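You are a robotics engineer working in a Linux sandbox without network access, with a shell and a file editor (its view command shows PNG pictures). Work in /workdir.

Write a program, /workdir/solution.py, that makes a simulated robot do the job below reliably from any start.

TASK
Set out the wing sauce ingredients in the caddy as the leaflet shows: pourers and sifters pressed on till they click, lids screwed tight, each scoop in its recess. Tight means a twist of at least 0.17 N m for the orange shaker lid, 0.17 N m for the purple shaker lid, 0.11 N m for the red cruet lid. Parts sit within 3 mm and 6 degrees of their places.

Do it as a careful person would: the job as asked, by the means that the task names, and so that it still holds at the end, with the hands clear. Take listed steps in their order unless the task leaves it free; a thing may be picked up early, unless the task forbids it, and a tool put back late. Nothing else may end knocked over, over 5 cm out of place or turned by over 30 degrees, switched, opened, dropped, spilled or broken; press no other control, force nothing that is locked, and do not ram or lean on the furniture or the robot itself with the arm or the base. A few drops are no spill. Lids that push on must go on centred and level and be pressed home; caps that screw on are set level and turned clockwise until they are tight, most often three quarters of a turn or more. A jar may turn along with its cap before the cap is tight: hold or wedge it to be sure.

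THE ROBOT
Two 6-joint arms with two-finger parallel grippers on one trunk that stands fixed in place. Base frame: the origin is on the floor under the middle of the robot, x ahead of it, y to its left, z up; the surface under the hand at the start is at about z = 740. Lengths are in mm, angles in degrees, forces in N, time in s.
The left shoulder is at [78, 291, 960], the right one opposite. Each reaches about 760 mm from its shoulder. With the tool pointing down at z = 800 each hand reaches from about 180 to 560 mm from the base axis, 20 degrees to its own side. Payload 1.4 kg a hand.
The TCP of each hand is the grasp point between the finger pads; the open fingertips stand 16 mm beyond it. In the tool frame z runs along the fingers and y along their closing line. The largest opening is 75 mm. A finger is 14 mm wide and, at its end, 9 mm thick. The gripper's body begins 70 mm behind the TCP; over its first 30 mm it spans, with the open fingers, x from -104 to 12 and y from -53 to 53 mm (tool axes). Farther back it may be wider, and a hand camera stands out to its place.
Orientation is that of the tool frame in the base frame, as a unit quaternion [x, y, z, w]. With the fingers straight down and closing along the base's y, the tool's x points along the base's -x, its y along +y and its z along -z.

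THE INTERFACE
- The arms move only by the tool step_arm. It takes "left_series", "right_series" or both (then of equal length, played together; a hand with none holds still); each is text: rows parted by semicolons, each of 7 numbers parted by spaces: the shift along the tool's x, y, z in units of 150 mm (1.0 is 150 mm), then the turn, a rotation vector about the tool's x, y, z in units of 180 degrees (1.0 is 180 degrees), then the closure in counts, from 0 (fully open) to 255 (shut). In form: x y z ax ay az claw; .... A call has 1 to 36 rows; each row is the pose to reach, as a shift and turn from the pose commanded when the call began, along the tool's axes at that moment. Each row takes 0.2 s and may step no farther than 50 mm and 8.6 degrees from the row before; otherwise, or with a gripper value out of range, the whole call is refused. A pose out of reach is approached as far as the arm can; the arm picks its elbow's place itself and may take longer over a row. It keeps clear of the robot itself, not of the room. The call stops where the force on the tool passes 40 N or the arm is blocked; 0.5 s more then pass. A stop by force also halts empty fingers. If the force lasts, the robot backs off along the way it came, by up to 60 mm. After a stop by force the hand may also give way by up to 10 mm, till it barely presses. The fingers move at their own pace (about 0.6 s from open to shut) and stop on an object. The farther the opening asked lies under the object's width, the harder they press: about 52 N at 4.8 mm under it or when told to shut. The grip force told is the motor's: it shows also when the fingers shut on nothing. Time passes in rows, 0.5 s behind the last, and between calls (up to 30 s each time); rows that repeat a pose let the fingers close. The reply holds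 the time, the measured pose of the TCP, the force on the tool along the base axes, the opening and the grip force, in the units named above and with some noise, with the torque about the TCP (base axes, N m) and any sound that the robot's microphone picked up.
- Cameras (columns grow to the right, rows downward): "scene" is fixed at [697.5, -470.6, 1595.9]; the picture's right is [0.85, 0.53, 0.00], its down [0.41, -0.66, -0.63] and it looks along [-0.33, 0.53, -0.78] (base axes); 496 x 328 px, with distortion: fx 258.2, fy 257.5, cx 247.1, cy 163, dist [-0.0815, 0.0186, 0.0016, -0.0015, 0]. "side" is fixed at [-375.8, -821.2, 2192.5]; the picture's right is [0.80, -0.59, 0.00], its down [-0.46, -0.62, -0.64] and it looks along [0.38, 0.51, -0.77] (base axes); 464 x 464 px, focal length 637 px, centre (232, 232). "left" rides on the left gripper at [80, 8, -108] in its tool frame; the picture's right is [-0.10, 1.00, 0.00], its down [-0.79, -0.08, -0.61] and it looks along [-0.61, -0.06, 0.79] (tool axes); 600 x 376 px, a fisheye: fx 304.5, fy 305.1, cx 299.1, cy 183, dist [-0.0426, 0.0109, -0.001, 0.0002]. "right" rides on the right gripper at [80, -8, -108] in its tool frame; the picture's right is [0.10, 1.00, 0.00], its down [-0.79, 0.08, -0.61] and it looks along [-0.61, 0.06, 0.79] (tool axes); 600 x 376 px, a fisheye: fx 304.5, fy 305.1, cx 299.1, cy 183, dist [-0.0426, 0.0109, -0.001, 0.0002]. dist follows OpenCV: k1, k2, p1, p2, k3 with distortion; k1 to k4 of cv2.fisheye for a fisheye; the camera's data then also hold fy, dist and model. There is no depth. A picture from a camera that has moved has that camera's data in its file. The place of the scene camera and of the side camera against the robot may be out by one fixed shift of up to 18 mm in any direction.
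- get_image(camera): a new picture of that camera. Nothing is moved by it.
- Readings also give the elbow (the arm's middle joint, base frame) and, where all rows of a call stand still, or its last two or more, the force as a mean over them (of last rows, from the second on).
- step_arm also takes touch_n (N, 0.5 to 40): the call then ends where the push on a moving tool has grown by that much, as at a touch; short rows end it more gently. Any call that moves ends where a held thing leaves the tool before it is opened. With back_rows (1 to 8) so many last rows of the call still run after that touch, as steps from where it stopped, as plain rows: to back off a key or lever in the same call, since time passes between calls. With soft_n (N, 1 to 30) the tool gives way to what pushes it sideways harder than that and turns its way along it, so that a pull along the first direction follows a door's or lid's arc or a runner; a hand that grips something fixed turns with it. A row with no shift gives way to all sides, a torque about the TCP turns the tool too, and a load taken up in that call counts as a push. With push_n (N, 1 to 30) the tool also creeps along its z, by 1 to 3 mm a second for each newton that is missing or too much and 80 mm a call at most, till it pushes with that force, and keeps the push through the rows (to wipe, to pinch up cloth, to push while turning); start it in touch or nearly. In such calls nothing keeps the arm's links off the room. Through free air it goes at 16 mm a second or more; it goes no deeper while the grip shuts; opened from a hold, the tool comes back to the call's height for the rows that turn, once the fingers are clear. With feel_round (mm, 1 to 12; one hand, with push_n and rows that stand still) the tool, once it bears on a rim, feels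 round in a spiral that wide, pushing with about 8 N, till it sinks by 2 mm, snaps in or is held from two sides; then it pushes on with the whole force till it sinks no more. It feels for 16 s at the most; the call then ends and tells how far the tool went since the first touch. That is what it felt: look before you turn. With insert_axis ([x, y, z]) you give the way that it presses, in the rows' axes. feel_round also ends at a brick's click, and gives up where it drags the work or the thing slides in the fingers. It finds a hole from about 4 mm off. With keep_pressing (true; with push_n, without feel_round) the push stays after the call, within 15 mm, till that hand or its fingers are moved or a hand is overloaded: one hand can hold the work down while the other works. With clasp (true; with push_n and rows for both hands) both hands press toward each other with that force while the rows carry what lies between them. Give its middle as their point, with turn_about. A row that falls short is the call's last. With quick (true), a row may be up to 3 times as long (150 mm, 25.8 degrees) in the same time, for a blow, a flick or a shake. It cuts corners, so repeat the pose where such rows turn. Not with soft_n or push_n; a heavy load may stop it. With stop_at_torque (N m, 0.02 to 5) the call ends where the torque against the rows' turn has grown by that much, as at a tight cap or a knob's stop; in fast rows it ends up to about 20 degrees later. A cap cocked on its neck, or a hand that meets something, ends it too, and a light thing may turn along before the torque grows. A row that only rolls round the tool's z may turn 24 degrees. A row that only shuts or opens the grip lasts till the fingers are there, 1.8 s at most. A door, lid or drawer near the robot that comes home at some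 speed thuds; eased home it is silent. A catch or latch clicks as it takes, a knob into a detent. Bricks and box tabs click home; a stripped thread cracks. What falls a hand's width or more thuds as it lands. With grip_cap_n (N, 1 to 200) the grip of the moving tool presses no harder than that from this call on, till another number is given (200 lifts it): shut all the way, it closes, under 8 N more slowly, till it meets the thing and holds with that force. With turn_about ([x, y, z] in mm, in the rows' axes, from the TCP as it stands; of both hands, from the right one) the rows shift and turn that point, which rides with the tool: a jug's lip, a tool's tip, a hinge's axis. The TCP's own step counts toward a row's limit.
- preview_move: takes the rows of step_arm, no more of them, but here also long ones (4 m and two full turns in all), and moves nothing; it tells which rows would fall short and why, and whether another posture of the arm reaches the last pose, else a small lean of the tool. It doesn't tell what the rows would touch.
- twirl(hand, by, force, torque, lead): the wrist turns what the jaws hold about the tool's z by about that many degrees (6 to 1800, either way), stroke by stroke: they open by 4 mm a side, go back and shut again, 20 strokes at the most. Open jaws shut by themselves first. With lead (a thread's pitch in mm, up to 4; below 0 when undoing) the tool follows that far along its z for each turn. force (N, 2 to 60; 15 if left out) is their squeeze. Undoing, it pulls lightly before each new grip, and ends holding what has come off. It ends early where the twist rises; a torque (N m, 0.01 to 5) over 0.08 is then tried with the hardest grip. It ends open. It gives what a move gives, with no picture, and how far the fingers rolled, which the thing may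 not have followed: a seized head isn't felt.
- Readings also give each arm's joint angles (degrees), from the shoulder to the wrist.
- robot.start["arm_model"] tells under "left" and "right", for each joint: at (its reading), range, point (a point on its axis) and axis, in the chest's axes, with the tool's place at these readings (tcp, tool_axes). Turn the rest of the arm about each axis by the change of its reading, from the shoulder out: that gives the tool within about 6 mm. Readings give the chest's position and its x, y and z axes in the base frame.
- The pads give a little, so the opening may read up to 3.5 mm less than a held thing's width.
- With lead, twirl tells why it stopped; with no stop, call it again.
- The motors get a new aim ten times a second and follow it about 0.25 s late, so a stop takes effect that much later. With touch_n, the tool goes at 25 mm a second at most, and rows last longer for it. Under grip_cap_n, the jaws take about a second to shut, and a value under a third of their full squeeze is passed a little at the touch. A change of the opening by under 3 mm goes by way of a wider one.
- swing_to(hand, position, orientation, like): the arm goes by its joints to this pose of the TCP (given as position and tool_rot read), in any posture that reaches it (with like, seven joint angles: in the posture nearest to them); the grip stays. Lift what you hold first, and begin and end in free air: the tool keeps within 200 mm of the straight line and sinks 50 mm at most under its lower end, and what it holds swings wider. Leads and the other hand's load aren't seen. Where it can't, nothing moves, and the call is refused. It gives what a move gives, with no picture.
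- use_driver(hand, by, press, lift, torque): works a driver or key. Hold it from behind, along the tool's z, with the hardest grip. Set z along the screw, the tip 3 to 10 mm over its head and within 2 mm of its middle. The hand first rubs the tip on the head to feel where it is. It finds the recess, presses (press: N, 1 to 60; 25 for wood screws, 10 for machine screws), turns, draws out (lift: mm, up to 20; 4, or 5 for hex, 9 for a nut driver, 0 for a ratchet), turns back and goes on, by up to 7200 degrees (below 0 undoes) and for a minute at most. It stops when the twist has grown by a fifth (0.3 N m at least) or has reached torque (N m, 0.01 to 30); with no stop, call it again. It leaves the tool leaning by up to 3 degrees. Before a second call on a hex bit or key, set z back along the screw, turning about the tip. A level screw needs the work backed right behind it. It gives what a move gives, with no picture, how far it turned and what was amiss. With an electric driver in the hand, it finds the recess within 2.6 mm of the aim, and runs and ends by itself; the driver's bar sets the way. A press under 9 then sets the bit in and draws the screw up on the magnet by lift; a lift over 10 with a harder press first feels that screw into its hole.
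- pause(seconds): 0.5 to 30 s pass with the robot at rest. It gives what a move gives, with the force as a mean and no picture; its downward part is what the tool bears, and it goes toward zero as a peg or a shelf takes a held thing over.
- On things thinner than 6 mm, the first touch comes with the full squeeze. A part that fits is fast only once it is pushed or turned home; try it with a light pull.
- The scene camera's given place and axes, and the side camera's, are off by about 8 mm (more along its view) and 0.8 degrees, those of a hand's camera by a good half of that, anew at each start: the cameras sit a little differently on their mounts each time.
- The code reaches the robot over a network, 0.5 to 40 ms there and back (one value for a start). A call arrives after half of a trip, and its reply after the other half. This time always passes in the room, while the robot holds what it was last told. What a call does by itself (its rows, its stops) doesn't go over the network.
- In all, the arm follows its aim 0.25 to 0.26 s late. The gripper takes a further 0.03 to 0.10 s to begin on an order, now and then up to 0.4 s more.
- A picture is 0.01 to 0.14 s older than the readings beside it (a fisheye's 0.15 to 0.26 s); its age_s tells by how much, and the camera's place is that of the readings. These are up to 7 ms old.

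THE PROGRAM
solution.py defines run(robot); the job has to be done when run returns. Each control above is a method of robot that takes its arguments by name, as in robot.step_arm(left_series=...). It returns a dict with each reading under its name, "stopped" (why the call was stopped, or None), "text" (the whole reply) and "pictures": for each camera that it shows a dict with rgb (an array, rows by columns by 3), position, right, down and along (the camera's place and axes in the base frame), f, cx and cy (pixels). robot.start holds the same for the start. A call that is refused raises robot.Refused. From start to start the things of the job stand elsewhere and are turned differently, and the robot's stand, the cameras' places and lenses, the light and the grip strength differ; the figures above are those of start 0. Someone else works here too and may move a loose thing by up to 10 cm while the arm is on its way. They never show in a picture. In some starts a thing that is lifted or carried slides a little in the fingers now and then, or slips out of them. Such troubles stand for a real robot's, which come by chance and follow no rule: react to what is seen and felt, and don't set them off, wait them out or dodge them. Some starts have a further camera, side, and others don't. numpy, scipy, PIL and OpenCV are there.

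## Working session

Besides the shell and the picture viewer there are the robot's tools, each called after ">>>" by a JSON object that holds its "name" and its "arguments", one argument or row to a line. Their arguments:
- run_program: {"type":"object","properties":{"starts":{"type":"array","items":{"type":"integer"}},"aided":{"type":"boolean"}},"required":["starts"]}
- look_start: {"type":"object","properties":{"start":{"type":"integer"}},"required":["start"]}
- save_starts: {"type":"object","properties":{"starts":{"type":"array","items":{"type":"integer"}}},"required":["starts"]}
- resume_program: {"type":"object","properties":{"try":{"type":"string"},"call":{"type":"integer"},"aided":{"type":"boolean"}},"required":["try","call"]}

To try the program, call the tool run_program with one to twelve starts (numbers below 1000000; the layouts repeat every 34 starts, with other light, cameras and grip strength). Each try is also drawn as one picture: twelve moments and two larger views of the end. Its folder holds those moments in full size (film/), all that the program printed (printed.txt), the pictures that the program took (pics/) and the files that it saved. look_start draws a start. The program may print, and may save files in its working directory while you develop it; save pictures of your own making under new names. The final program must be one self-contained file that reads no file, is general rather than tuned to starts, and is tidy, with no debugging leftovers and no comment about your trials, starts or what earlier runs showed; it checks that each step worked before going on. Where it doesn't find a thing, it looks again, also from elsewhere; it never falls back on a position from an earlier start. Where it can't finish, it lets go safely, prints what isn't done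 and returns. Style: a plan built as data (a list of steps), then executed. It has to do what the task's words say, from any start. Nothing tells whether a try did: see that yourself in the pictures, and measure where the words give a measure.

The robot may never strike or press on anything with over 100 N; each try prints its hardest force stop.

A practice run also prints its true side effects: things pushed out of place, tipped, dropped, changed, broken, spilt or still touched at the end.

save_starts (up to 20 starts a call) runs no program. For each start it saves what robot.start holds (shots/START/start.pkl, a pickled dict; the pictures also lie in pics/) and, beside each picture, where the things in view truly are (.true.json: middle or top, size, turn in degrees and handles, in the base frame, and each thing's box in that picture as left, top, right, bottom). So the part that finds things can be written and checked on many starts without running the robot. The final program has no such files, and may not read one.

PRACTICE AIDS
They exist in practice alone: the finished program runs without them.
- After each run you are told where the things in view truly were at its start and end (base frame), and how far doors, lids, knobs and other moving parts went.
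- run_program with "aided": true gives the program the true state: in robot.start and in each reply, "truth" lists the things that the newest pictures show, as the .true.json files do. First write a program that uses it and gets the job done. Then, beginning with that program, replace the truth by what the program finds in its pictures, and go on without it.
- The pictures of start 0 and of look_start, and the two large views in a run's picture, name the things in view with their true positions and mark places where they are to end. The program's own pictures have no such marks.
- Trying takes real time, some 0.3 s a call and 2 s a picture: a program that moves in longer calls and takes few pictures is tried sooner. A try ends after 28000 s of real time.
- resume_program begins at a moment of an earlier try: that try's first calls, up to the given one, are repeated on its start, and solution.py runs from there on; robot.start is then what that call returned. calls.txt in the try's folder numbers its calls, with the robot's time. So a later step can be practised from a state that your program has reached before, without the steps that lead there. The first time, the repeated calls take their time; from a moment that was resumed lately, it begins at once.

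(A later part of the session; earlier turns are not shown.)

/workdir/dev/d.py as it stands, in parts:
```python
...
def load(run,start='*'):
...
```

```bash
cd /workdir && cat src/04_arm.py src/05_planning.py dev/x_common.py dev/x8.py dev/rec.py dev/d.py mk.sh build.py
```

```text
# ---------------------------------------------------------------------------- arms

CALL_ROWS = 36
STIFFNESS = np.radians([80.0, 80.0, 80.0, 10.0, 10.0, 10.0])
FRICTION = np.array([0.13, 0.28, 0.22, 0.16, 0.16, 0.16])
GRIP_POINT = np.array([0.0, 0.0, 9.0])


class Setback(Exception):
    """Something did not go as planned."""


class Arm:
    """Moves one arm. Poses are true ones: the calibration turns them into readings and back.

    The joints are soft springs, so the commands lead them by what friction, the load and any
    wanted push ask for.
    """

    def __init__(self, robot, hand, calibration):
        self.robot, self.hand, self.calibration = robot, hand, calibration
        self.closure, self.weight, self.heard, self.stop = 0, 0.0, "", None
        self.play, self.joints = np.zeros(6), None
        self.read(robot.start)
        self.command = self.joints

    def read(self, reply):
        hand = self.hand
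        reading = pose(Rotation.from_quat(reply[hand + "_tool_rot"]).as_matrix(), reply[hand + "_position"])
        self.opening = reply[hand + "_width"]
        self.force = np.array(reply.get(hand + "_mean force", reply[hand + "_contact_force"]), float)
        self.moment = np.array(reply[hand + "_moment"], float)
        self.heard += str(reply.get("heard", ""))
        self.pass_through(joints_for(hand, reading))

    def pass_through(self, joints):
        """Keeps track of the side of its play on which each gear lies."""
        if self.joints is not None:
            self.play = np.clip(self.play + (joints - self.joints) / 0.25, -1, 1)
        self.joints = joints

    @property
    def tool(self):
        return self.calibration.tool(self.hand, self.joints, self.play)

    @property
    def push(self):
        """How hard the tool, or what it holds, bears down."""
        return self.force[2] + self.weight

    def joints_at(self, tools):
        """What the motors read when the tool is truly at these poses."""
        wanted = joints = joints_for(self.hand, tools)
        for _ in range(4):
            play = np.clip(self.play + (joints - self.joints) / 0.25, -1, 1)
            found = joints_for(self.hand, self.calibration.tool(self.hand, joints, play))
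            joints = joints + np.nan_to_num(wanted - found)
        if np.isnan(joints).any():
            raise Setback("a pose is out of reach")
        return joints

    def lead(self, joints, push=0.0, torque=0.0):
        """The lead that carries the load, bears down by push and twists clockwise by torque."""
        tools = forward(self.hand, joints[..., None, :] + np.vstack([np.zeros(6), 1e-3 * np.eye(6)]))[0]
        heights = apply(tools, GRIP_POINT)[..., 2] / 1000
        turns = np.radians(yaw_of(tools[..., 1:, :, :] @ inverse(tools[..., :1, :, :])))
        work = (heights[..., 1:] - heights[..., :1]) * (self.weight - np.asarray(push)[..., None])
        return (work - turns * np.asarray(torque)[..., None]) / np.radians(1e-3) / STIFFNESS

    def send(self, rows, **options):
        """Runs through rows of joint commands; tells whether all of them were run."""
        rows = np.clip(rows, JOINT_LOW, JOINT_HIGH)
        for first in range(0, len(rows), CALL_ROWS):
            part = rows[first:first + CALL_ROWS]
            steps = twist(inverse(forward(self.hand, self.command)[0]) @ forward(self.hand, part)[0])
            series = "; ".join(" ".join(f"{v:.6f}" for v in step / np.repeat([150, 180], 3)) + f" {self.closure}"
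                               for step in steps)
            self.reply = reply = self.robot.step_arm(**{self.hand + "_series": series}, **options)
            short = [key for key in reply if key.startswith(self.hand + " hand out")]
            self.stop = reply["stopped"] or (short[0] if short else None)
            self.read(reply)
            self.command = part[-1]
            if self.stop:
                self.command = self.joints + (0 if "measured" in self.stop else self.lead(self.joints))
                return False
        return True

    def pace(self, rows, speed, start):
        """Rows along a way through the joints: at most speed mm a second, eased at both ends."""
        rows = np.vstack([start, rows])
        tools = forward(self.hand, rows)[0]
        steps = twist(inverse(tools[:-1]) @ tools[1:])
        turning = min(7.0, 1.5 + speed / 25)
        lengths = np.max([norm(steps[:, :3]) / (0.2 * speed), norm(steps[:, 3:]) / turning,
                          np.abs(np.diff(rows, axis=0)).max(1) / 10], 0)
        way = np.r_[0, np.cumsum(lengths + 1e-6)]
        count = int(np.ceil(way[-1] + min(2, way[-1])))
        shares = np.minimum(np.minimum(np.arange(1, count + 1), np.arange(count, 0, -1)), 3)
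        marks = way[-1] * np.cumsum(shares) / shares.sum()
        return np.stack([np.interp(marks, way, column) for column in rows.T], -1)

    def drive(self, way, speed, push=0.0, torque=0.0, rest=0, **options):
        """Takes the joints along a way; push and torque are reached during its first rows."""
        way = self.pace(way, speed, self.joints)
        rub, rubs = np.zeros(6), []
        for step in np.diff(np.vstack([self.joints, way]), axis=0):
            rub = np.clip(rub + step / 0.08, -1, 1)
            rubs.append(rub)
        leads, before = self.lead(way, push, torque), self.command - self.joints
        blend = np.minimum(np.arange(1, len(way) + 1) / min(len(way), 3), 1)[:, None]
        rows = np.vstack([self.command, way + before + blend * (leads - before) + FRICTION * rubs])
        tools = forward(self.hand, rows)[0]
        strides = twist(inverse(tools[:-1]) @ tools[1:])
        counts = np.ceil(np.maximum(norm(strides[:, :3]) / 46, norm(strides[:, 3:]) / 8) + 1e-9).astype(int)
        rows = np.vstack([np.linspace(a, b, n + 1)[1:] for a, b, n in zip(rows, rows[1:], counts)] + [rows[-1]] * rest)
        play = self.play
        whole = self.send(rows, **options)
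        if whole and len(way) > 8:
            for step in np.diff(way, axis=0):
                play = np.clip(play + step / 0.25, -1, 1)
            self.play = play
        return whole

    def move(self, tools, speed=200.0, **options):
        """Through free air; learns from where the arm came to rest."""
        way = self.joints_at(tools)
        if not self.drive(way, speed, rest=2, **options):
            raise Setback(self.stop)
        miss = self.joints - way[-1]
        off = forward(self.hand, self.joints)[0][:3, 3] - forward(self.hand, way[-1])[0][:3, 3]
        pressed = (self.force + self.weight * UP) @ unit(off)
        if abs(self.push) > 5 or (norm(off) > 6 and pressed > 4):
            raise Setback("the hand met something")
        self.command = self.command + np.clip(miss - 0.65 * np.clip(miss, -0.4, 0.4), -1.5, 1.5)

    def slide(self, tool, speed=80.0, **options):
        self.move(between(self.tool, tool, 8), speed, **options)

    def bear(self, tool, push, speed=30.0, torque=0.0):
        """Toward a pose at which the tool is to bear on something."""
        return self.drive(self.joints_at(between(self.tool, tool, 4)), speed, push, torque, rest=3)

    def settle(self, tool, within=0.8, point=GRIP_POINT, tries=6):
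        """Comes to a pose; what counts is how far a point of the tool's frame is off, sideways above all."""
        for _ in range(tries):
            if norm((apply(self.tool, point) - apply(tool, point)) * [1, 1, 0.6]) < within:
                break
            self.slide(tool, 50)

    def grip(self, width, rows=4):
        self.closure = int(np.clip(round(255 * (1 - width / 75)), 0, 255))
        self.send(np.tile(self.command, (rows, 1)))

    def come_to_rest(self):
        for _ in range(4):
            before = self.tool
            self.read(self.robot.pause(seconds=0.5))
            if norm(twist(inverse(before) @ self.tool)) < 1.0:
                break

    def look(self):
        self.come_to_rest()
        shot = Shot(self.robot.get_image(camera=self.hand)["pictures"][self.hand], self.hand, self.opening)
        self.pass_through(shot.joints)
        shot.play = self.play
        shot.camera = self.calibration.camera(self.hand, shot.joints, shot.play)
        cover_gripper(shot, self.calibration.mount[self.hand])
        return shot
# ---------------------------------------------------------------------------- planning

# The hand as balls (x, y, z, radius) in the tool's frame; a finger's y counts from its pad.
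FINGER_BALLS = np.array([[2.5, 4.5, 11.3, 4.5], [-2.5, 4.5, 11.3, 4.5], [2.5, 4.5, 3, 4.5], [-11, 4.5, 0, 4.5],
                         [2.5, 5, -7, 5], [-9, 5, -9, 5], [-20, 5, -11, 5], [0, 6, -20, 7], [-14, 6, -21, 7],
                         [-28, 6, -23, 7], [-2, 8, -34, 9], [-20, 8, -35, 9], [-37, 8, -37, 9], [-4, 12, -53, 12],
                         [-26, 12, -53, 12], [-48, 12, -53, 12], [-66, 12, -60, 12]])
BODY_BALLS = np.array([[x, y, -79, 15] for x in (-2, -30, -60, -90) for y in (-40, -13, 13, 40)]
                      + [[-44, 0, z, 31] for z in (-115, -150, -180)] + [[x, 0, -122, 11] for x in (15, 35, 55)]
                      + [[87, 0, -118, 24]])
ROBOT_BLOCKS = (Block(400, 910, 0, 0, 864, x=-43), disc(90, 0, 1700), disc(124, 0, 1030, x=60, y=300),
                disc(124, 0, 1030, x=60, y=-300))
PLAN_LOW, PLAN_HIGH = JOINT_LOW + [8, 8, 26, 7, 10, 8], JOINT_HIGH - [8, 8, 17, 7, 10, 8]


def hand_balls(opening):
    finger = FINGER_BALLS + [0, opening / 2, 0, 0]
    return np.vstack([finger, finger * [1, -1, 1, 1], BODY_BALLS])


def block_balls(blocks, frame):
    """Balls that fill out a thing's blocks."""
    balls = []
    for block in blocks:
        radius = min(block.width, block.depth, block.high - block.low) / 2
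        spans = (block.width, block.depth, block.high - block.low)
        ticks = [np.linspace(-1, 1, 1 + int(np.ceil((span - 2 * radius) / 16))) * (span / 2 - radius) for span in spans]
        places = np.stack(np.meshgrid(*ticks), -1).reshape(-1, 3) + [block.x, block.y, (block.low + block.high) / 2]
        balls.append(np.c_[apply(frame, places), np.full(len(places), radius)])
    return np.vstack(balls)


def reach_margin(hand, tools):
    """Degrees between the joints and their limits; negative where a pose is out of reach."""
    q = joints_for(hand, tools)
    return np.nan_to_num(np.minimum(q - PLAN_LOW, PLAN_HIGH - q).min(-1), nan=-99.0)


def clearance(hand, tools, balls, obstacles, far=40.0):
    """For each pose, the least distance from the arm to the obstacles, (frame, block) each."""
    shape, tools = tools.shape[:-2], tools.reshape(-1, 4, 4)
    q = np.nan_to_num(joints_for(hand, tools))
    elbow, wrist, cuff = np.moveaxis(forward(hand, q)[1][:, 1:], 1, 0)
    motor = cuff + 62 * (rz(-SIDE[hand] * q[:, 0]) @ ry(q[:, 1:4].sum(1) - 180))[:, :, 0]
    limbs = np.stack([motor, wrist, 0.7 * wrist + 0.3 * elbow, 0.4 * wrist + 0.6 * elbow], 1)
    places = np.concatenate([apply(tools, balls[:, :3]), limbs], 1)
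    radii, least = np.r_[balls[:, 3], 40, 40, 36, 36], np.full(len(tools), far)
    lowest = (places[..., 2] - radii).min(1)
    for frame, block in obstacles:
        back = inverse(frame)
        near = block.distance(apply(back, tools[:, :3, 3])) < 330
        if frame[2, 2] > 0.99:
            near &= lowest < frame[2, 3] + block.high + far
        if near.any():
            least[near] = np.minimum(least[near], (block.distance(apply(back, places[near])) - radii).min(1))
    return least.reshape(shape)


def stance_of(hand, tool):
    """A tool pose as place, heading (from the arm's own bearing) and tilt."""
    heading = np.degrees(np.arctan2(-tool[0, 1], tool[1, 1]))
    tilt = np.degrees(np.arctan2(tool[:3, 2] @ rz(heading)[:, 0], -tool[2, 2]))
    return np.r_[tool[:3, 3], wrap(heading - bearing(hand, tool[:3, 3])), tilt]


def tools_of(hand, stances):
    return tool_pose(stances[..., :3], stances[..., 3] + bearing(hand, stances[..., :3]), stances[..., 4])


def route(hand, start, goal, balls, obstacles, keep_tilt, margin=15.0):
    """Tool poses on a free way between two poses, by a roadmap over the table; None without one."""
    if reach_margin(hand, goal) < -4:
        return None
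    ends, rng = np.array([stance_of(hand, start), stance_of(hand, goal)]), np.random.default_rng(0)
    lifted = [end + [0, 0, rise, 0, 0] for end in ends for rise in (25, 50, 85, 120, 160)]
    part = rng.uniform(0, 1, (260, 1))
    spread = np.array([90, 90, 60, 35, 0 if keep_tilt else 18]) * rng.uniform(0.2, 1.3, (260, 1))
    loose = ends[0] + part * (ends[1] - ends[0]) + [0, 0, 50, 0, 0] + spread * rng.standard_normal((260, 5))
    nodes = np.vstack([ends, lifted, loose])
    scale = np.array([1, 1, 0.6, 1.5, 2.0])
    at_ends = clearance(hand, tools_of(hand, ends), balls, obstacles)
    reach_at_ends = np.clip(reach_margin(hand, tools_of(hand, ends)).min() - 1, -20, 0)

    def free(stances):
        from_ends = norm((stances[:, None] - ends) * [1, 1, 0.3, 1.5, 2.0])
        needed = np.minimum(margin, (at_ends - 1 + 0.2 * from_ends).min(1))
        tools = tools_of(hand, stances)
        return (reach_margin(hand, tools) > reach_at_ends) & (clearance(hand, tools, balls, obstacles) > needed)

    def leg(first, second):
        return np.linspace(nodes[first], nodes[second], 2 + int(norm((nodes[first] - nodes[second]) * scale) / 8))

    nodes = nodes[free(nodes) | (np.arange(len(nodes)) < 2)][:90]
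    costs, checked = norm((nodes[:, None] - nodes) * scale) + 25, set()
    for _ in range(300):
        lengths, before = dijkstra(costs, indices=1, return_predecessors=True)
        if not np.isfinite(lengths[0]):
            break
        way = [0]
        while way[-1] != 1:
            way.append(before[way[-1]])
        legs = list(zip(way, way[1:]))
        blocked = next((pair for pair in legs if pair not in checked and not free(leg(*pair)).all()), None)
        if blocked is None:
            return tools_of(hand, np.vstack([leg(*pair)[1:] for pair in legs]))
        checked.update(legs[:legs.index(blocked)])
        costs[blocked] = costs[blocked[::-1]] = np.inf
    return None
import sys; sys.path.insert(0,'/workdir/dev')
from rec import Recorder
def aim(h,at,dist,heading=None,tilt=0,off=20):
    heading=bearing(h,at) if heading is None else heading
    T=tool_pose([0,0,0],heading,tilt); v=np.array([80,8*SIDE[h],-108])+dist*np.array([-np.sin(np.radians(off)),0,np.cos(np.radians(off))])
    T[:3,3]=np.array(at)-T[:3,:3]@v; return T
def park(h): return tool_pose([60+250*np.cos(1.1),SIDE[h]*(300+250*np.sin(1.1)),1000],SIDE[h]*63,0)
BASIC=[(pose(),b) for b in ROBOT_BLOCKS]
def go(a,T,obs,rest=2,balls=None,speed=200):
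    W=route(a.hand,a.tool,T,hand_balls(a.opening) if balls is None else balls,obs,balls is not None)
    if W is None: print('no route',T[:3,3]); return False
    a.move(W,speed); return True
def keep(robot,tag,S,cal,**more):
    S.forget(); robot.extra.append((tag,S.hand,S.rgb.astype(np.uint8),S.focal,S.centre,S.dist,S.joints,S.play,S.opening,cal.camera(S.hand,S.joints,S.play),more))
def calibrate(robot,arms,cal,N=7,hands=SIDE):
    rng=np.random.default_rng(1); sight=[]; c=np.array([420,110,750.]); obs=BASIC+[(pose(),Block(2000,3000,0,0,890,x=1100)),(pose(),Block(400,500,0,0,1060,x=820,y=100))]
    for h in hands:
        a=arms[h]; o=[x for x in SIDE if x!=h][0]; go(arms[o],park(o),obs,0); n=0; shots=[]
        while n<N:
            at=c+[rng.uniform(-50,50),rng.uniform(-60,60),0]
            P=aim(h,at,rng.uniform(260,380),bearing(h,at)+rng.uniform(-1,1)*(80 if n%2 else 30),rng.uniform(-20,35),rng.uniform(12,25))
            if reach_margin(h,P)<0 or clearance(h,P,hand_balls(75),obs)<20: continue
            if not go(a,P,obs,1): continue
            S=a.look(); n+=1; shots.append(S); keep(robot,'cal',S,cal)
            if n>3:
                V,cov=cal.expect(S); f=locate(S,caddy_edges,V,cov+np.diag([.5,.5,.5,.1,.1,.1])**2)
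                if f.support>0.6: sight.append((S,f)); cal.update(S,f)
                if f.support<0.7 or f.surprise>3: print('cal',h,n,f.support,f.surprise)
            else:
                f=find_caddy(S)
                if f: sight.append((S,f)); cal.start_over(sight); c=cal.caddy[:3,3]+[0,0,10]
                else: print('no caddy',h,n)
        cal.mount[h]=find_mount(shots); print('mount',twist(cal.mount[h]@inverse(nominal_mount(h))))
    cal.start_over(sight); print('caddy',cal.state[-3:]); robot.extra.append(('state',cal.state.copy(),dict(cal.mount))); return sight
def true_frames(robot,cal):
    c=robot.truth['bamboo caddy']; G=cal.caddy@inverse(pose(rz(c['yaw']),[*c['centre'][:2],740]))
    return {n:G@pose(rz(t['yaw']),[*t['centre'][:2],t['foot_top_z'][0]]) for n,t in robot.truth.items()}
def true_obstacles(robot,cal,skip=()):
    F=true_frames(robot,cal)
    return BASIC+[(pose(),Block(2000,3000,0,0,744,x=1100)),(pose(),Block(400,400,0,0,1060,x=840,y=cal.caddy[1,3]))]+[(F[n],Block(*t['size'][:2],min(t['size'][:2])/2*('scoop' not in n and 'caddy' not in n),0,t['size'][2])) for n,t in robot.truth.items() if n not in skip]
import pickle,types,os
_m=types.ModuleType('solmod'); sys.modules['solmod']=_m
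def _register():
    for k,v in list(globals().items()):
        if isinstance(v,type) and v.__module__==Shot.__module__ and v is not Shot: v.__module__='solmod'; setattr(_m,k,v)
    Shot.__module__='solmod'; _m.Shot=Shot
class _P(pickle.Pickler):
    def persistent_id(s,o): return 'robot' if isinstance(o,Recorder) else ('kind',o.name) if isinstance(o,Kind) else None
def checkpoint(robot,name,state):
    _register(); os.makedirs('ck',exist_ok=True); n=robot.base+len(robot.log)
    with open(f'ck/{n}.pkl','wb') as f: _P(f).dump((state,robot.truth))
    print('CHECKPOINT',name,n)
def restore(robot,path):
    _register()
    class U(pickle.Unpickler):
        def persistent_load(s,p): return robot if p=='robot' else KINDS[p[1]]
    state,truth=U(open(path,'rb')).load(); robot.truth={**truth,**robot.truth}; robot.base=int(os.path.basename(path)[:-4]); return state
def grip_pose(point,heading,tilt):
    T=tool_pose([0,0,0],heading,tilt); t=np.radians(tilt)
    T[...,:3,3]=point+(7*np.cos(t)+7*np.abs(np.sin(t)))[...,None]*UP-9*T[...,:3,2]; return T
def up(T,z): return shift(0,0,z)@T
def tell(a,tag=''): print(f'{tag:10s} tool',a.tool[:3,3],'F',a.force,'M',a.moment,'w',a.opening,(a.reply['stopped'] or '')[:70],[ (k,v) for k,v in a.reply.items() if not k.startswith(('left_','right_','chest')) and 'allow a turn' not in k and 'stopped' not in k and k not in('text','clock','stopped','pictures','truth')])
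def snap(robot,a,cal,tag,**more):
    S=a.look(); S.camera=cal.camera(a.hand,S.joints,S.play); keep(robot,tag,S,cal,**more); return S
def see(S,kind,frame,s=4,z=2,tilt=.4,yaw=3):
    f=locate(S,kind.edges,inverse(S.camera)@frame,np.array([s,s,z,tilt,tilt,yaw if kind.period else .01])); W=S.camera@f.frame
    print('   see',kind.name,'d',twist(inverse(frame)@W),'sup %.2f seen %.2f'%(f.support,f.seen)); return W
def see_caddy(S,cal,hidden=None):
    V,cov=cal.expect(S); f=locate(S,caddy_edges,V,cov+np.diag([.5,.5,.5,.1,.1,.1])**2,hidden); t0=cal.tool(S.hand,S.joints,S.play); c0=cal.caddy
    if f.support>0.5: cal.update(S,f)
    S.camera=cal.camera(S.hand,S.joints,S.play)
    print('   caddy d',twist(inverse(V)@f.frame),'sup %.2f seen %.2f sur %.1f'%(f.support,f.seen,f.surprise))
def covers(S,items):
    def hidden(P):
        W=apply(S.camera,P); out=np.zeros(len(P),bool)
        for frame,kind in items:
            B=inverse(frame)
            for b in kind.solids: out|=b.crosses(apply(B,S.camera[:3,3]),apply(B,W),1.5)
        return out
    return hidden

TOPS={'soy cruet':0,'vinegar cruet':1,'ginger shaker':2,'garlic shaker':3,'maple cruet':4}
def renew(robot,cal,old):
    arms={h:Arm(robot,h,cal) for h in SIDE}
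    for h,a in arms.items(): a.play,a.closure=old[h].play,old[h].closure; a.weight=getattr(old[h],'weight',0); a.command=old[h].command
    return arms
def x_pick(robot,a,cal,name,dh=0,tilt=0,frame=None,extra=14):
    k=KINDS[name]; F=true_frames(robot,cal)[name] if frame is None else frame; obs=true_obstacles(robot,cal,[name])
    hd=bearing(a.hand,F[:3,3])+dh; G=lambda:grip_pose(F[:3,3]+k.grip_low*UP,hd,np.array(tilt))
    a.closure=int(255*(1-min(75,k.grip_width+extra)/75))
    assert go(a,up(G(),40),obs,1); S=snap(robot,a,cal,name,frame=F); F=see(S,k,F,6,3)
    a.settle(up(G(),30),1.5); a.slide(up(G(),5),60); S=snap(robot,a,cal,name,frame=F); F=see(S,k,F,2,2)
    a.settle(G()); tell(a,'at'); a.grip(0); tell(a,'shut'); S=snap(robot,a,cal,name,frame=F); F=see(S,k,F,2,1)
    H=inverse(a.tool)@F; print('held',twist(inverse(H)@inverse(G())@F)); a.slide(up(a.tool,50),80); tell(a,'lifted'); S=snap(robot,a,cal,name,frame=a.tool@H); F=see(S,k,a.tool@H,1.5,1.5,.5)
    return inverse(a.tool)@F
def x_onto(robot,a,cal,name,bottle,H,dp=0):
    k,b=KINDS[name],KINDS[bottle]; B=inverse(cal.caddy)@true_frames(robot,cal)[bottle]; B[2,3]=10; w=apply(cal.caddy,B[:3,3])
    yaw=yaw_of(a.tool@H)-np.degrees(np.arctan2(-a.tool[0,1],a.tool[1,1]))+bearing(a.hand,w)+dp
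    goal=lambda:pose(rz(yaw),apply(cal.caddy@B,[0,0,b.top])); T=lambda z:up(goal(),z)@inverse(H)
    assert go(a,T(40),true_obstacles(robot,cal,[name]),1,np.vstack([hand_balls(a.opening),block_balls(k.solids,H)]))
    others=[(true_frames(robot,cal)[n],KINDS[n]) for n in TOPS]
    for z in (40,20,5):
        a.slide(T(z),60); S=snap(robot,a,cal,name,frame=a.tool@H); see_caddy(S,cal,covers(S,[(a.tool@H,k),*others])); H=inverse(a.tool)@see(S,k,a.tool@H,.7,.7,.2,1)
        f=locate(S,b.edges,inverse(S.camera)@cal.caddy@B,np.array([1,1,.2,.1,.1,1.5]),covers(S,[(a.tool@H,k)])); B2=inverse(cal.caddy)@S.camera@f.frame; print('   bottle',twist(B2),f.support,f.seen); B=B2
    a.settle(T(4),.6); print('over',twist(inverse(goal())@a.tool@H))
    return H,goal()
def run(robot):
    robot=Recorder(robot); cal,arms,W=restore(robot,'/workdir/runs/017_start0/ck/318.pkl'); arms=renew(robot,cal,arms); a=arms['right']
    robot.truth['red cruet lid']=dict(centre=[473,-241,752],size=[30,30,18],yaw=0,foot_top_z=[744,762])
    try:
        go(arms['left'],park('left'),true_obstacles(robot,cal))
        n='red cruet lid'; H=x_pick(robot,a,cal,n,60,20); H,G=x_onto(robot,a,cal,n,'maple cruet',H,50); checkpoint(robot,n+' over',(cal,arms,H,G))
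        rel=lambda:twist(inverse(G)@a.tool@H)
        for z,p in ((0,0),(-3,1),(-6,2),(-9,3),(-12,3)):
            a.bear(up(G,z)@inverse(H),p); tell(a,f'z {z}'); print('   rel',rel())
        snap(robot,a,cal,n,frame=a.tool@H); z=rel()[2]; checkpoint(robot,n+' on',(cal,arms,H,G))
        for stroke in range(5):
            for ang in range(10,101,10):
                ok=a.bear(up(G,z)@pose(rz(-ang))@inverse(H),3,60); z=rel()[2]; print(stroke,ang,rel(),a.force,a.moment,a.heard,a.stop or '')
                if a.heard or not ok: return
            a.grip(38); a.bear(up(G,z)@pose(rz(-100))@inverse(H),0); a.move(up(G,z)@pose(rz(np.linspace(-100,0,11)))@inverse(H),100); a.settle(up(G,z)@inverse(H)); a.grip(0); S=snap(robot,a,cal,n,frame=a.tool@H); see(S,KINDS[n],a.tool@H,1,2,2); checkpoint(robot,n+' regrip',(cal,arms,H,G))
    finally: robot.save()
import pickle,time,numpy as np
np.set_printoptions(precision=2,suppress=True,linewidth=190)
class Recorder:
    def __init__(s,robot): s._r=robot; s.start=robot.start; s.Refused=robot.Refused; s.log=[]; s.tag=''; s.truth={}; s._truth(robot.start); s.extra=[]; s.base=0
    def _truth(s,r):
        for t in r.get('truth') or []: s.truth[t['name']]=t
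    def __getattr__(s,n):
        f=getattr(s._r,n)
        def g(**k):
            r=f(**k); s._truth(r); s.log.append((n,k,{a:b for a,b in r.items() if a not in('left','right','scene','side')},s.tag)); return r
        return g
    def save(s): pickle.dump(dict(start=s.start,log=s.log,extra=s.extra),open('log.pkl','wb'))
import sys,pickle,time,glob; sys.path[:0]=['/workdir','/workdir/tools','/workdir/dev']
from lib import *; from mont import mont
np.set_printoptions(precision=2,suppress=True,linewidth=170)
def mkshot(e,mount=None):
    tag,h,rgb,f,c,d,q,play,w,C,more=e
    S=Shot(dict(rgb=rgb,f=f[0],fy=f[1],cx=c[0],cy=c[1],dist=d,right=C[:3,0],down=C[:3,1],along=C[:3,2],position=C[:3,3]),h,w)
    S.joints,S.play,S.tag,S.more=q,play,tag,more
    cover_gripper(S,mount[h] if mount else nominal_mount(h)); return S
def load(run,start='*'):
    L=pickle.load(open(glob.glob(f'/workdir/runs/{run:03d}_start{start}/log.pkl')[0],'rb')); cal=Calibration(); F=None
    for e in L['extra']:
        if e[0]=='state': cal.state,cal.mount=e[1],e[2]
        if e[0]=='frames': F=e[1]
    shots=[mkshot(e,cal.mount) for e in L['extra'] if len(e)==11]
    for S in shots:
        if S.tag=='cal': S.camera=cal.camera(S.hand,S.joints,S.play)
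    return shots,cal,F
def gam(rgb,g=0.75): return (255*(np.clip(rgb,0,255)/255)**g).astype(np.uint8)
def crop(S,at,half=45,k=4,edges=None,frame=None,g=0.75):
    """pinhole view toward `at`, upright, +-half mm, k px/mm"""
    eye=S.camera[:3,3]; z=unit(at-eye); x=unit(np.cross(z,UP)+1e-6); y=np.cross(z,x); t=(np.arange(int(2*half*k))+.5)/k-half
    im=gam(sample(S.rgb,S.pixels(at+t[None,:,None]*x+t[:,None,None]*y),cv2.INTER_CUBIC),g)
    if edges is not None:
        P=apply(frame,edges.places)-eye; P=P/(P@z)[:,None]*norm(at-eye)
        for u,v in zip(P@x,P@y): cv2.circle(im,(int((u+half)*k),int((v+half)*k)),1,(0,255,0),-1)
    return im
def draw(shot,items,k=1,g=0.8):
    im=cv2.resize(gam(shot.rgb,g),None,fx=k,fy=k,interpolation=cv2.INTER_CUBIC)
    for model,frame,*col in items:
        if frame is None: continue
        for u in shot.project(apply(frame,model(inverse(frame)[:3,3]).places)): cv2.circle(im,(int((u[0]+.5)*k),int((u[1]+.5)*k)),0 if k<2 else 1,col[0] if col else (0,255,0),-1)
    return im
#!/bin/bash
cd /workdir; cat dev/x_common.py dev/$1.py > /tmp/extra.py; python3 build.py /tmp/extra.py; python3 -c "import ast;ast.parse(open('/workdir/solution.py').read())"
import glob,sys
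def build(extra=None,out='solution.py'):
    s=''.join(open(f).read().rstrip('\n')+'\n\n\n' for f in sorted(glob.glob('/workdir/src/*.py'))).rstrip('\n')+'\n'
    open('/workdir/lib.py','w').write(s)
    if extra: s+='\n\n'+open(extra).read()
    if out: open('/workdir/'+out,'w').write(s)
if __name__=='__main__':
    if len(sys.argv)>1 and sys.argv[1]=='lib': build(out=None)
    else: build(sys.argv[1] if len(sys.argv)>1 else None)
```

```bash
cd /workdir && ls runs runs/022_start0 runs/022_start0/film; cat runs/022_start0/printed.txt | head -60; tail -30 runs/022_start0/calls.txt | cut -c1-200
```

```text
runs:
003_start4
004_start0
005_start14
006_start0
007_start0
008_start0
009_start0
010_start0
011_start30
012_start30
013_start30
014_start1
014_start12
014_start2
014_start3
014_start7
014_start9
015_start0
016_start0
017_start0
018_start0
019_start0
020_start0
021_start0
022_start0

runs/022_start0:
calls.txt
ck
film
film.png
log.pkl
pics
printed.txt
solution.py

runs/022_start0/film:
00_332s.png
01_350s.png
02_350s.png
03_369s.png
04_369s.png
05_390s.png
06_390s.png
07_411s.png
08_411s.png
09_433s.png
10_433s.png
11_447s.png
   see red cruet lid d [ 1.28 -1.38  2.07  0.05 -0.09  0.  ] sup 0.90 seen 1.00
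   see red cruet lid d [ 0.07 -0.72  0.28  0.13 -0.06  0.  ] sup 0.94 seen 1.00
at         tool [ 462.99 -243.04  767.97] F [-1.1  -0.08  0.  ] M [ 0.05 -0.02 -0.03] w 43.6  []
shut       tool [ 464.62 -242.5   767.75] F [ 0.08 -0.09  0.65] M [ 0.   -0.01  0.01] w 28.5  []
   see red cruet lid d [ 1.68  0.5   0.13  0.08 -0.01  0.  ] sup 0.92 seen 0.63
held [ 0.1   0.6   0.14  0.17 -0.07 -0.07]
lifted     tool [ 464.22 -242.54  816.59] F [-0.12 -0.09 -0.29] M [-0.02  0.02  0.02] w 28.5  []
   see red cruet lid d [ 0.18  0.66 -0.39  0.1  -0.07  0.  ] sup 0.95 seen 0.63
   caddy d [-0.02  0.6   0.09  0.07  0.04 -0.03] sup 0.75 seen 0.42 sur 0.6
   see red cruet lid d [ 0.04  0.03 -0.03  0.01 -0.01 -0.  ] sup 0.90 seen 0.65
   bottle [130.48  13.87   9.98  -0.06  -0.06 -90.43] 0.27861140866054634 0.8869701726844583
   caddy d [-0.17 -0.26 -0.16  0.05  0.03  0.02] sup 0.68 seen 0.35 sur 0.6
   see red cruet lid d [ 0.01 -0.01  0.    0.01 -0.02 -0.  ] sup 0.98 seen 0.65
   bottle [132.43  16.26   9.91  -0.13  -0.07 -90.38] 0.23809913236368657 0.8712715855572998
   caddy d [-0.35 -0.25  0.12  0.06  0.07  0.02] sup 0.67 seen 0.33 sur 0.7
   see red cruet lid d [-0.01 -0.04  0.05  0.01 -0.01 -0.  ] sup 0.98 seen 0.65
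   bottle [130.46  17.09   9.97  -0.12  -0.11 -89.6 ] 0.22389390344491783 0.6954474097331237
over [ 0.36 -0.09  4.74 -0.03 -0.07 -0.02]
CHECKPOINT red cruet lid over 349
z 0        tool [385.26  28.45 899.86] F [0.63 0.66 0.13] M [-0.03 -0.01 -0.01] w 28.5  []
   rel [ 0.65  0.08 -0.04  0.02 -0.2  -0.04]
z -3       tool [383.84  26.96 891.44] F [-0.16 -0.25  0.09] M [ 0.   -0.04  0.05] w 28.5  []
   rel [-1.77 -0.73 -8.5  -0.34  1.03  0.05]
z -6       tool [382.34  25.29 886.47] F [0.65 0.64 0.13] M [-0.01  0.    0.03] w 28.5  []
   rel [ -3.94  -1.55 -13.48  -0.43   1.21  -0.  ]
z -9       tool [380.77  24.19 882.81] F [0.75 0.18 0.38] M [0.   0.04 0.01] w 28.5  []
   rel [ -5.99  -1.81 -17.15  -0.45   1.58  -0.03]
z -12      tool [382.98  24.65 881.4 ] F [-0.08 -0.23  0.31] M [0.03 0.01 0.02] w 28.5  []
   rel [ -3.62  -2.56 -18.57  -0.81   1.07  -0.08]
CHECKPOINT red cruet lid on 356
0 10 [ -7.09  -3.94 -29.87  -1.32   1.91  -9.82] [ 1.29  0.77 -0.14] [ 0.02  0.02 -0.01]  
0 20 [ -8.93  -3.28 -40.2   -1.58   2.07 -20.14] [ 0.27  0.17 -0.11] [ 0.01  0.04 -0.01]  
0 30 [ -9.6   -3.77 -52.09  -1.49   2.08 -29.95] [ 0.53  0.15 -0.27] [0.03 0.03 0.01]  
0 40 [-10.68  -2.84 -58.87  -1.71   1.81 -39.66] [0.13 0.09 1.08] [0.03 0.01 0.03]  
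0 50 [ -9.47  -0.41 -59.54  -1.11   1.72 -49.53] [-0.89  0.11  4.01] [-0.02 -0.01  0.03]  
0 60 [ -8.37   1.38 -59.82  -0.67   1.67 -59.55] [-1.83 -0.84  3.5 ] [0.01 0.   0.  ]  
0 70 [ -7.28   3.41 -60.06  -0.61   1.51 -69.24] [-1.76 -0.65  3.7 ] [ 0.05 -0.01  0.  ]  
0 80 [ -5.96   4.91 -60.12  -0.19   1.63 -79.33] [-1.83 -0.55  3.68] [-0.04 -0.05  0.04]  
0 90 [ -4.54   6.53 -59.72  -0.08   1.59 -89.23] [-1.24 -0.35  2.69] [ 0.   -0.03  0.01]  
0 100 [ -3.18   7.05 -59.61   0.17   1.83 -99.38] [-1.56  0.41  2.79] [ 0.03 -0.01  0.02]  
   see red cruet lid d [-2.13  0.08 -1.43 -0.85 -2.65 -0.01] sup 0.21 seen 0.82
CHECKPOINT red cruet lid regrip 374
1 10 [ -6.87  -3.07 -67.49  -0.87   1.48  -9.99] [1.17 0.46 0.98] [-0.06 -0.02 -0.02]  
1 20 [ -6.31  -3.16 -68.28  -1.01   0.9  -19.97] [-0.13 -0.47  2.59] [-0.04 -0.01  0.  ]  
1 30 [ -5.53  -2.5  -68.34  -0.86   0.8  -29.89] [ 0.53 -0.4   3.38] [-0.05  0.04  0.02]  
1 40 [ -4.9   -2.59 -68.64  -0.91   0.74 -39.61] [-0.18 -0.59  1.86] [0.   0.   0.01]  
1 50 [ -4.25  -2.67 -68.81  -0.91   0.42 -49.98] [ 0.49 -0.42  2.57] [-0.05  0.01  0.05]  
1 60 [ -3.41  -2.99 -69.3   -0.8    0.37 -59.66] [0.69 0.15 3.51] [-0.03  0.03 -0.02]  
1 70 [ -2.47  -3.33 -69.54  -1.15  -0.12 -70.01] [-0.6  -1.22  2.62] [ 0.    0.   -0.01]  
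1 80 [ -2.13  -3.47 -69.93  -0.87  -0.08 -80.  ] [-0.05 -1.13  2.92] [-0.03  0.01  0.03]  
1 90 [ -2.03  -3.18 -70.11  -1.37  -0.43 -89.85] [-0.5  -1.38  2.59] [ 0.   -0.01  0.01]  
1 100 [ -2.25  -2.73 -70.3   -0.96  -0.16 -99.73] [-0.63 -0.93  3.19] [0.03 0.01 0.04]  
Traceback (most recent call last):
  File "solution.py", line 1212, in run
    a.grip(38); a.bear(up(G,z)@pose(rz(-100))@inverse(H),0); a.move(up(G,z)@pose(rz(np.linspace(-100,0,11)))@inverse(H),100); a.settle(up(G,z)@inverse(H)); a.grip(0); S=snap(robot,a,cal,n,frame=a.tool@H); see(S,KINDS[n],a.tool@H,1,2,2); checkpoint(robot,n+' regrip',(cal,arms,H,G))
                                                                                                                              ~~~~~~~~^^^^^^^^^^^^^^^^^^^^
359 387.8 s step_arm
360 389.9 s step_arm
361 392.0 s step_arm
362 394.1 s step_arm
363 396.3 s step_arm
364 398.4 s step_arm
365 400.5 s step_arm
366 402.6 s step_arm
367 404.1 s step_arm
368 405.7 s step_arm
369 410.8 s step_arm
370 411.9 s step_arm
371 413.1 s step_arm
372 414.6 s step_arm
373 415.6 s pause
374 415.6 s get_image
375 417.9 s step_arm
376 420.0 s step_arm
377 422.1 s step_arm
378 424.2 s step_arm
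379 426.4 s step_arm
380 428.5 s step_arm
381 430.6 s step_arm
382 432.8 s step_arm
383 434.9 s step_arm
384 437.0 s step_arm
385 438.5 s step_arm
386 440.1 s step_arm
387 445.2 s step_arm
388 446.9 s step_arm
```

```bash
cd /workdir && ls runs/022_start0/film/ runs/022_start0/pics | head -30; python3 - <<'E'
import pickle,numpy as np
L=pickle.load(open('runs/022_start0/log.pkl','rb'))
for t in L['start'].get('truth',[]):
    if 'maple' in t['name']: print(t)
for i,(n,k,r,tag) in enumerate(L['log'][:12]):
    m=[t for t in r.get('truth') or [] if 'maple' in t['name']]
    print(i,n,r.get('left_position'),r.get('left_width'),r.get('stopped'),r.get('heard'),[ (t['centre'],t['size']) for t in m])
E
```

```text
runs/022_start0/film/:
00_332s.png
01_350s.png
02_350s.png
03_369s.png
04_369s.png
05_390s.png
06_390s.png
07_411s.png
08_411s.png
09_433s.png
10_433s.png
11_447s.png

runs/022_start0/pics:
359_left.json
359_left.png
363_right.json
363_right.png
368_right.json
368_right.png
375_right.json
375_right.png
378_right.json
378_right.png
382_right.json
382_right.png
385_right.json
385_right.png
389_right.json
{'name': 'maple cruet', 'centre': [388.0, 29.0, 788.0], 'size': [45.0, 45.0, 128.0], 'yaw': 178.0, 'tilt': 108, 'foot_top_z': [747.0, 830.0]}
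0 step_arm [175.8, 532.9, 1030.8] 35.3 None None [([388.0, 29.0, 788.0], [45.0, 45.0, 128.0])]
1 step_arm [175.8, 533.0, 1030.9] 35.3 None None [([388.0, 29.0, 788.0], [45.0, 45.0, 128.0])]
2 pause [175.8, 533.1, 1030.9] 35.3 None None [([388.0, 29.0, 788.0], [45.0, 45.0, 128.0])]
3 get_image None None None None [([388.0, 29.0, 788.0], [45.0, 45.0, 128.0])]
4 step_arm [175.8, 533.1, 1031.0] 35.3 None None [([388.0, 29.0, 788.0], [45.0, 45.0, 128.0])]
5 step_arm [175.8, 533.1, 1031.0] 35.3 None None [([388.0, 29.0, 788.0], [45.0, 45.0, 128.0])]
6 step_arm [175.8, 533.2, 1031.0] 35.3 None None [([388.0, 29.0, 788.0], [45.0, 45.0, 128.0])]
7 pause [175.8, 533.2, 1031.0] 35.3 None None [([388.0, 29.0, 788.0], [45.0, 45.0, 128.0])]
8 get_image None None None None [([388.0, 29.0, 788.0], [45.0, 45.0, 128.0])]
9 step_arm [175.8, 533.2, 1031.1] 35.3 None None [([388.0, 29.0, 788.0], [45.0, 45.0, 128.0])]
10 step_arm [175.8, 533.3, 1031.1] 35.3 None None [([388.0, 29.0, 788.0], [45.0, 45.0, 128.0])]
11 step_arm [175.8, 533.3, 1031.1] 35.3 None None [([388.0, 29.0, 788.0], [45.0, 45.0, 128.0])]
```

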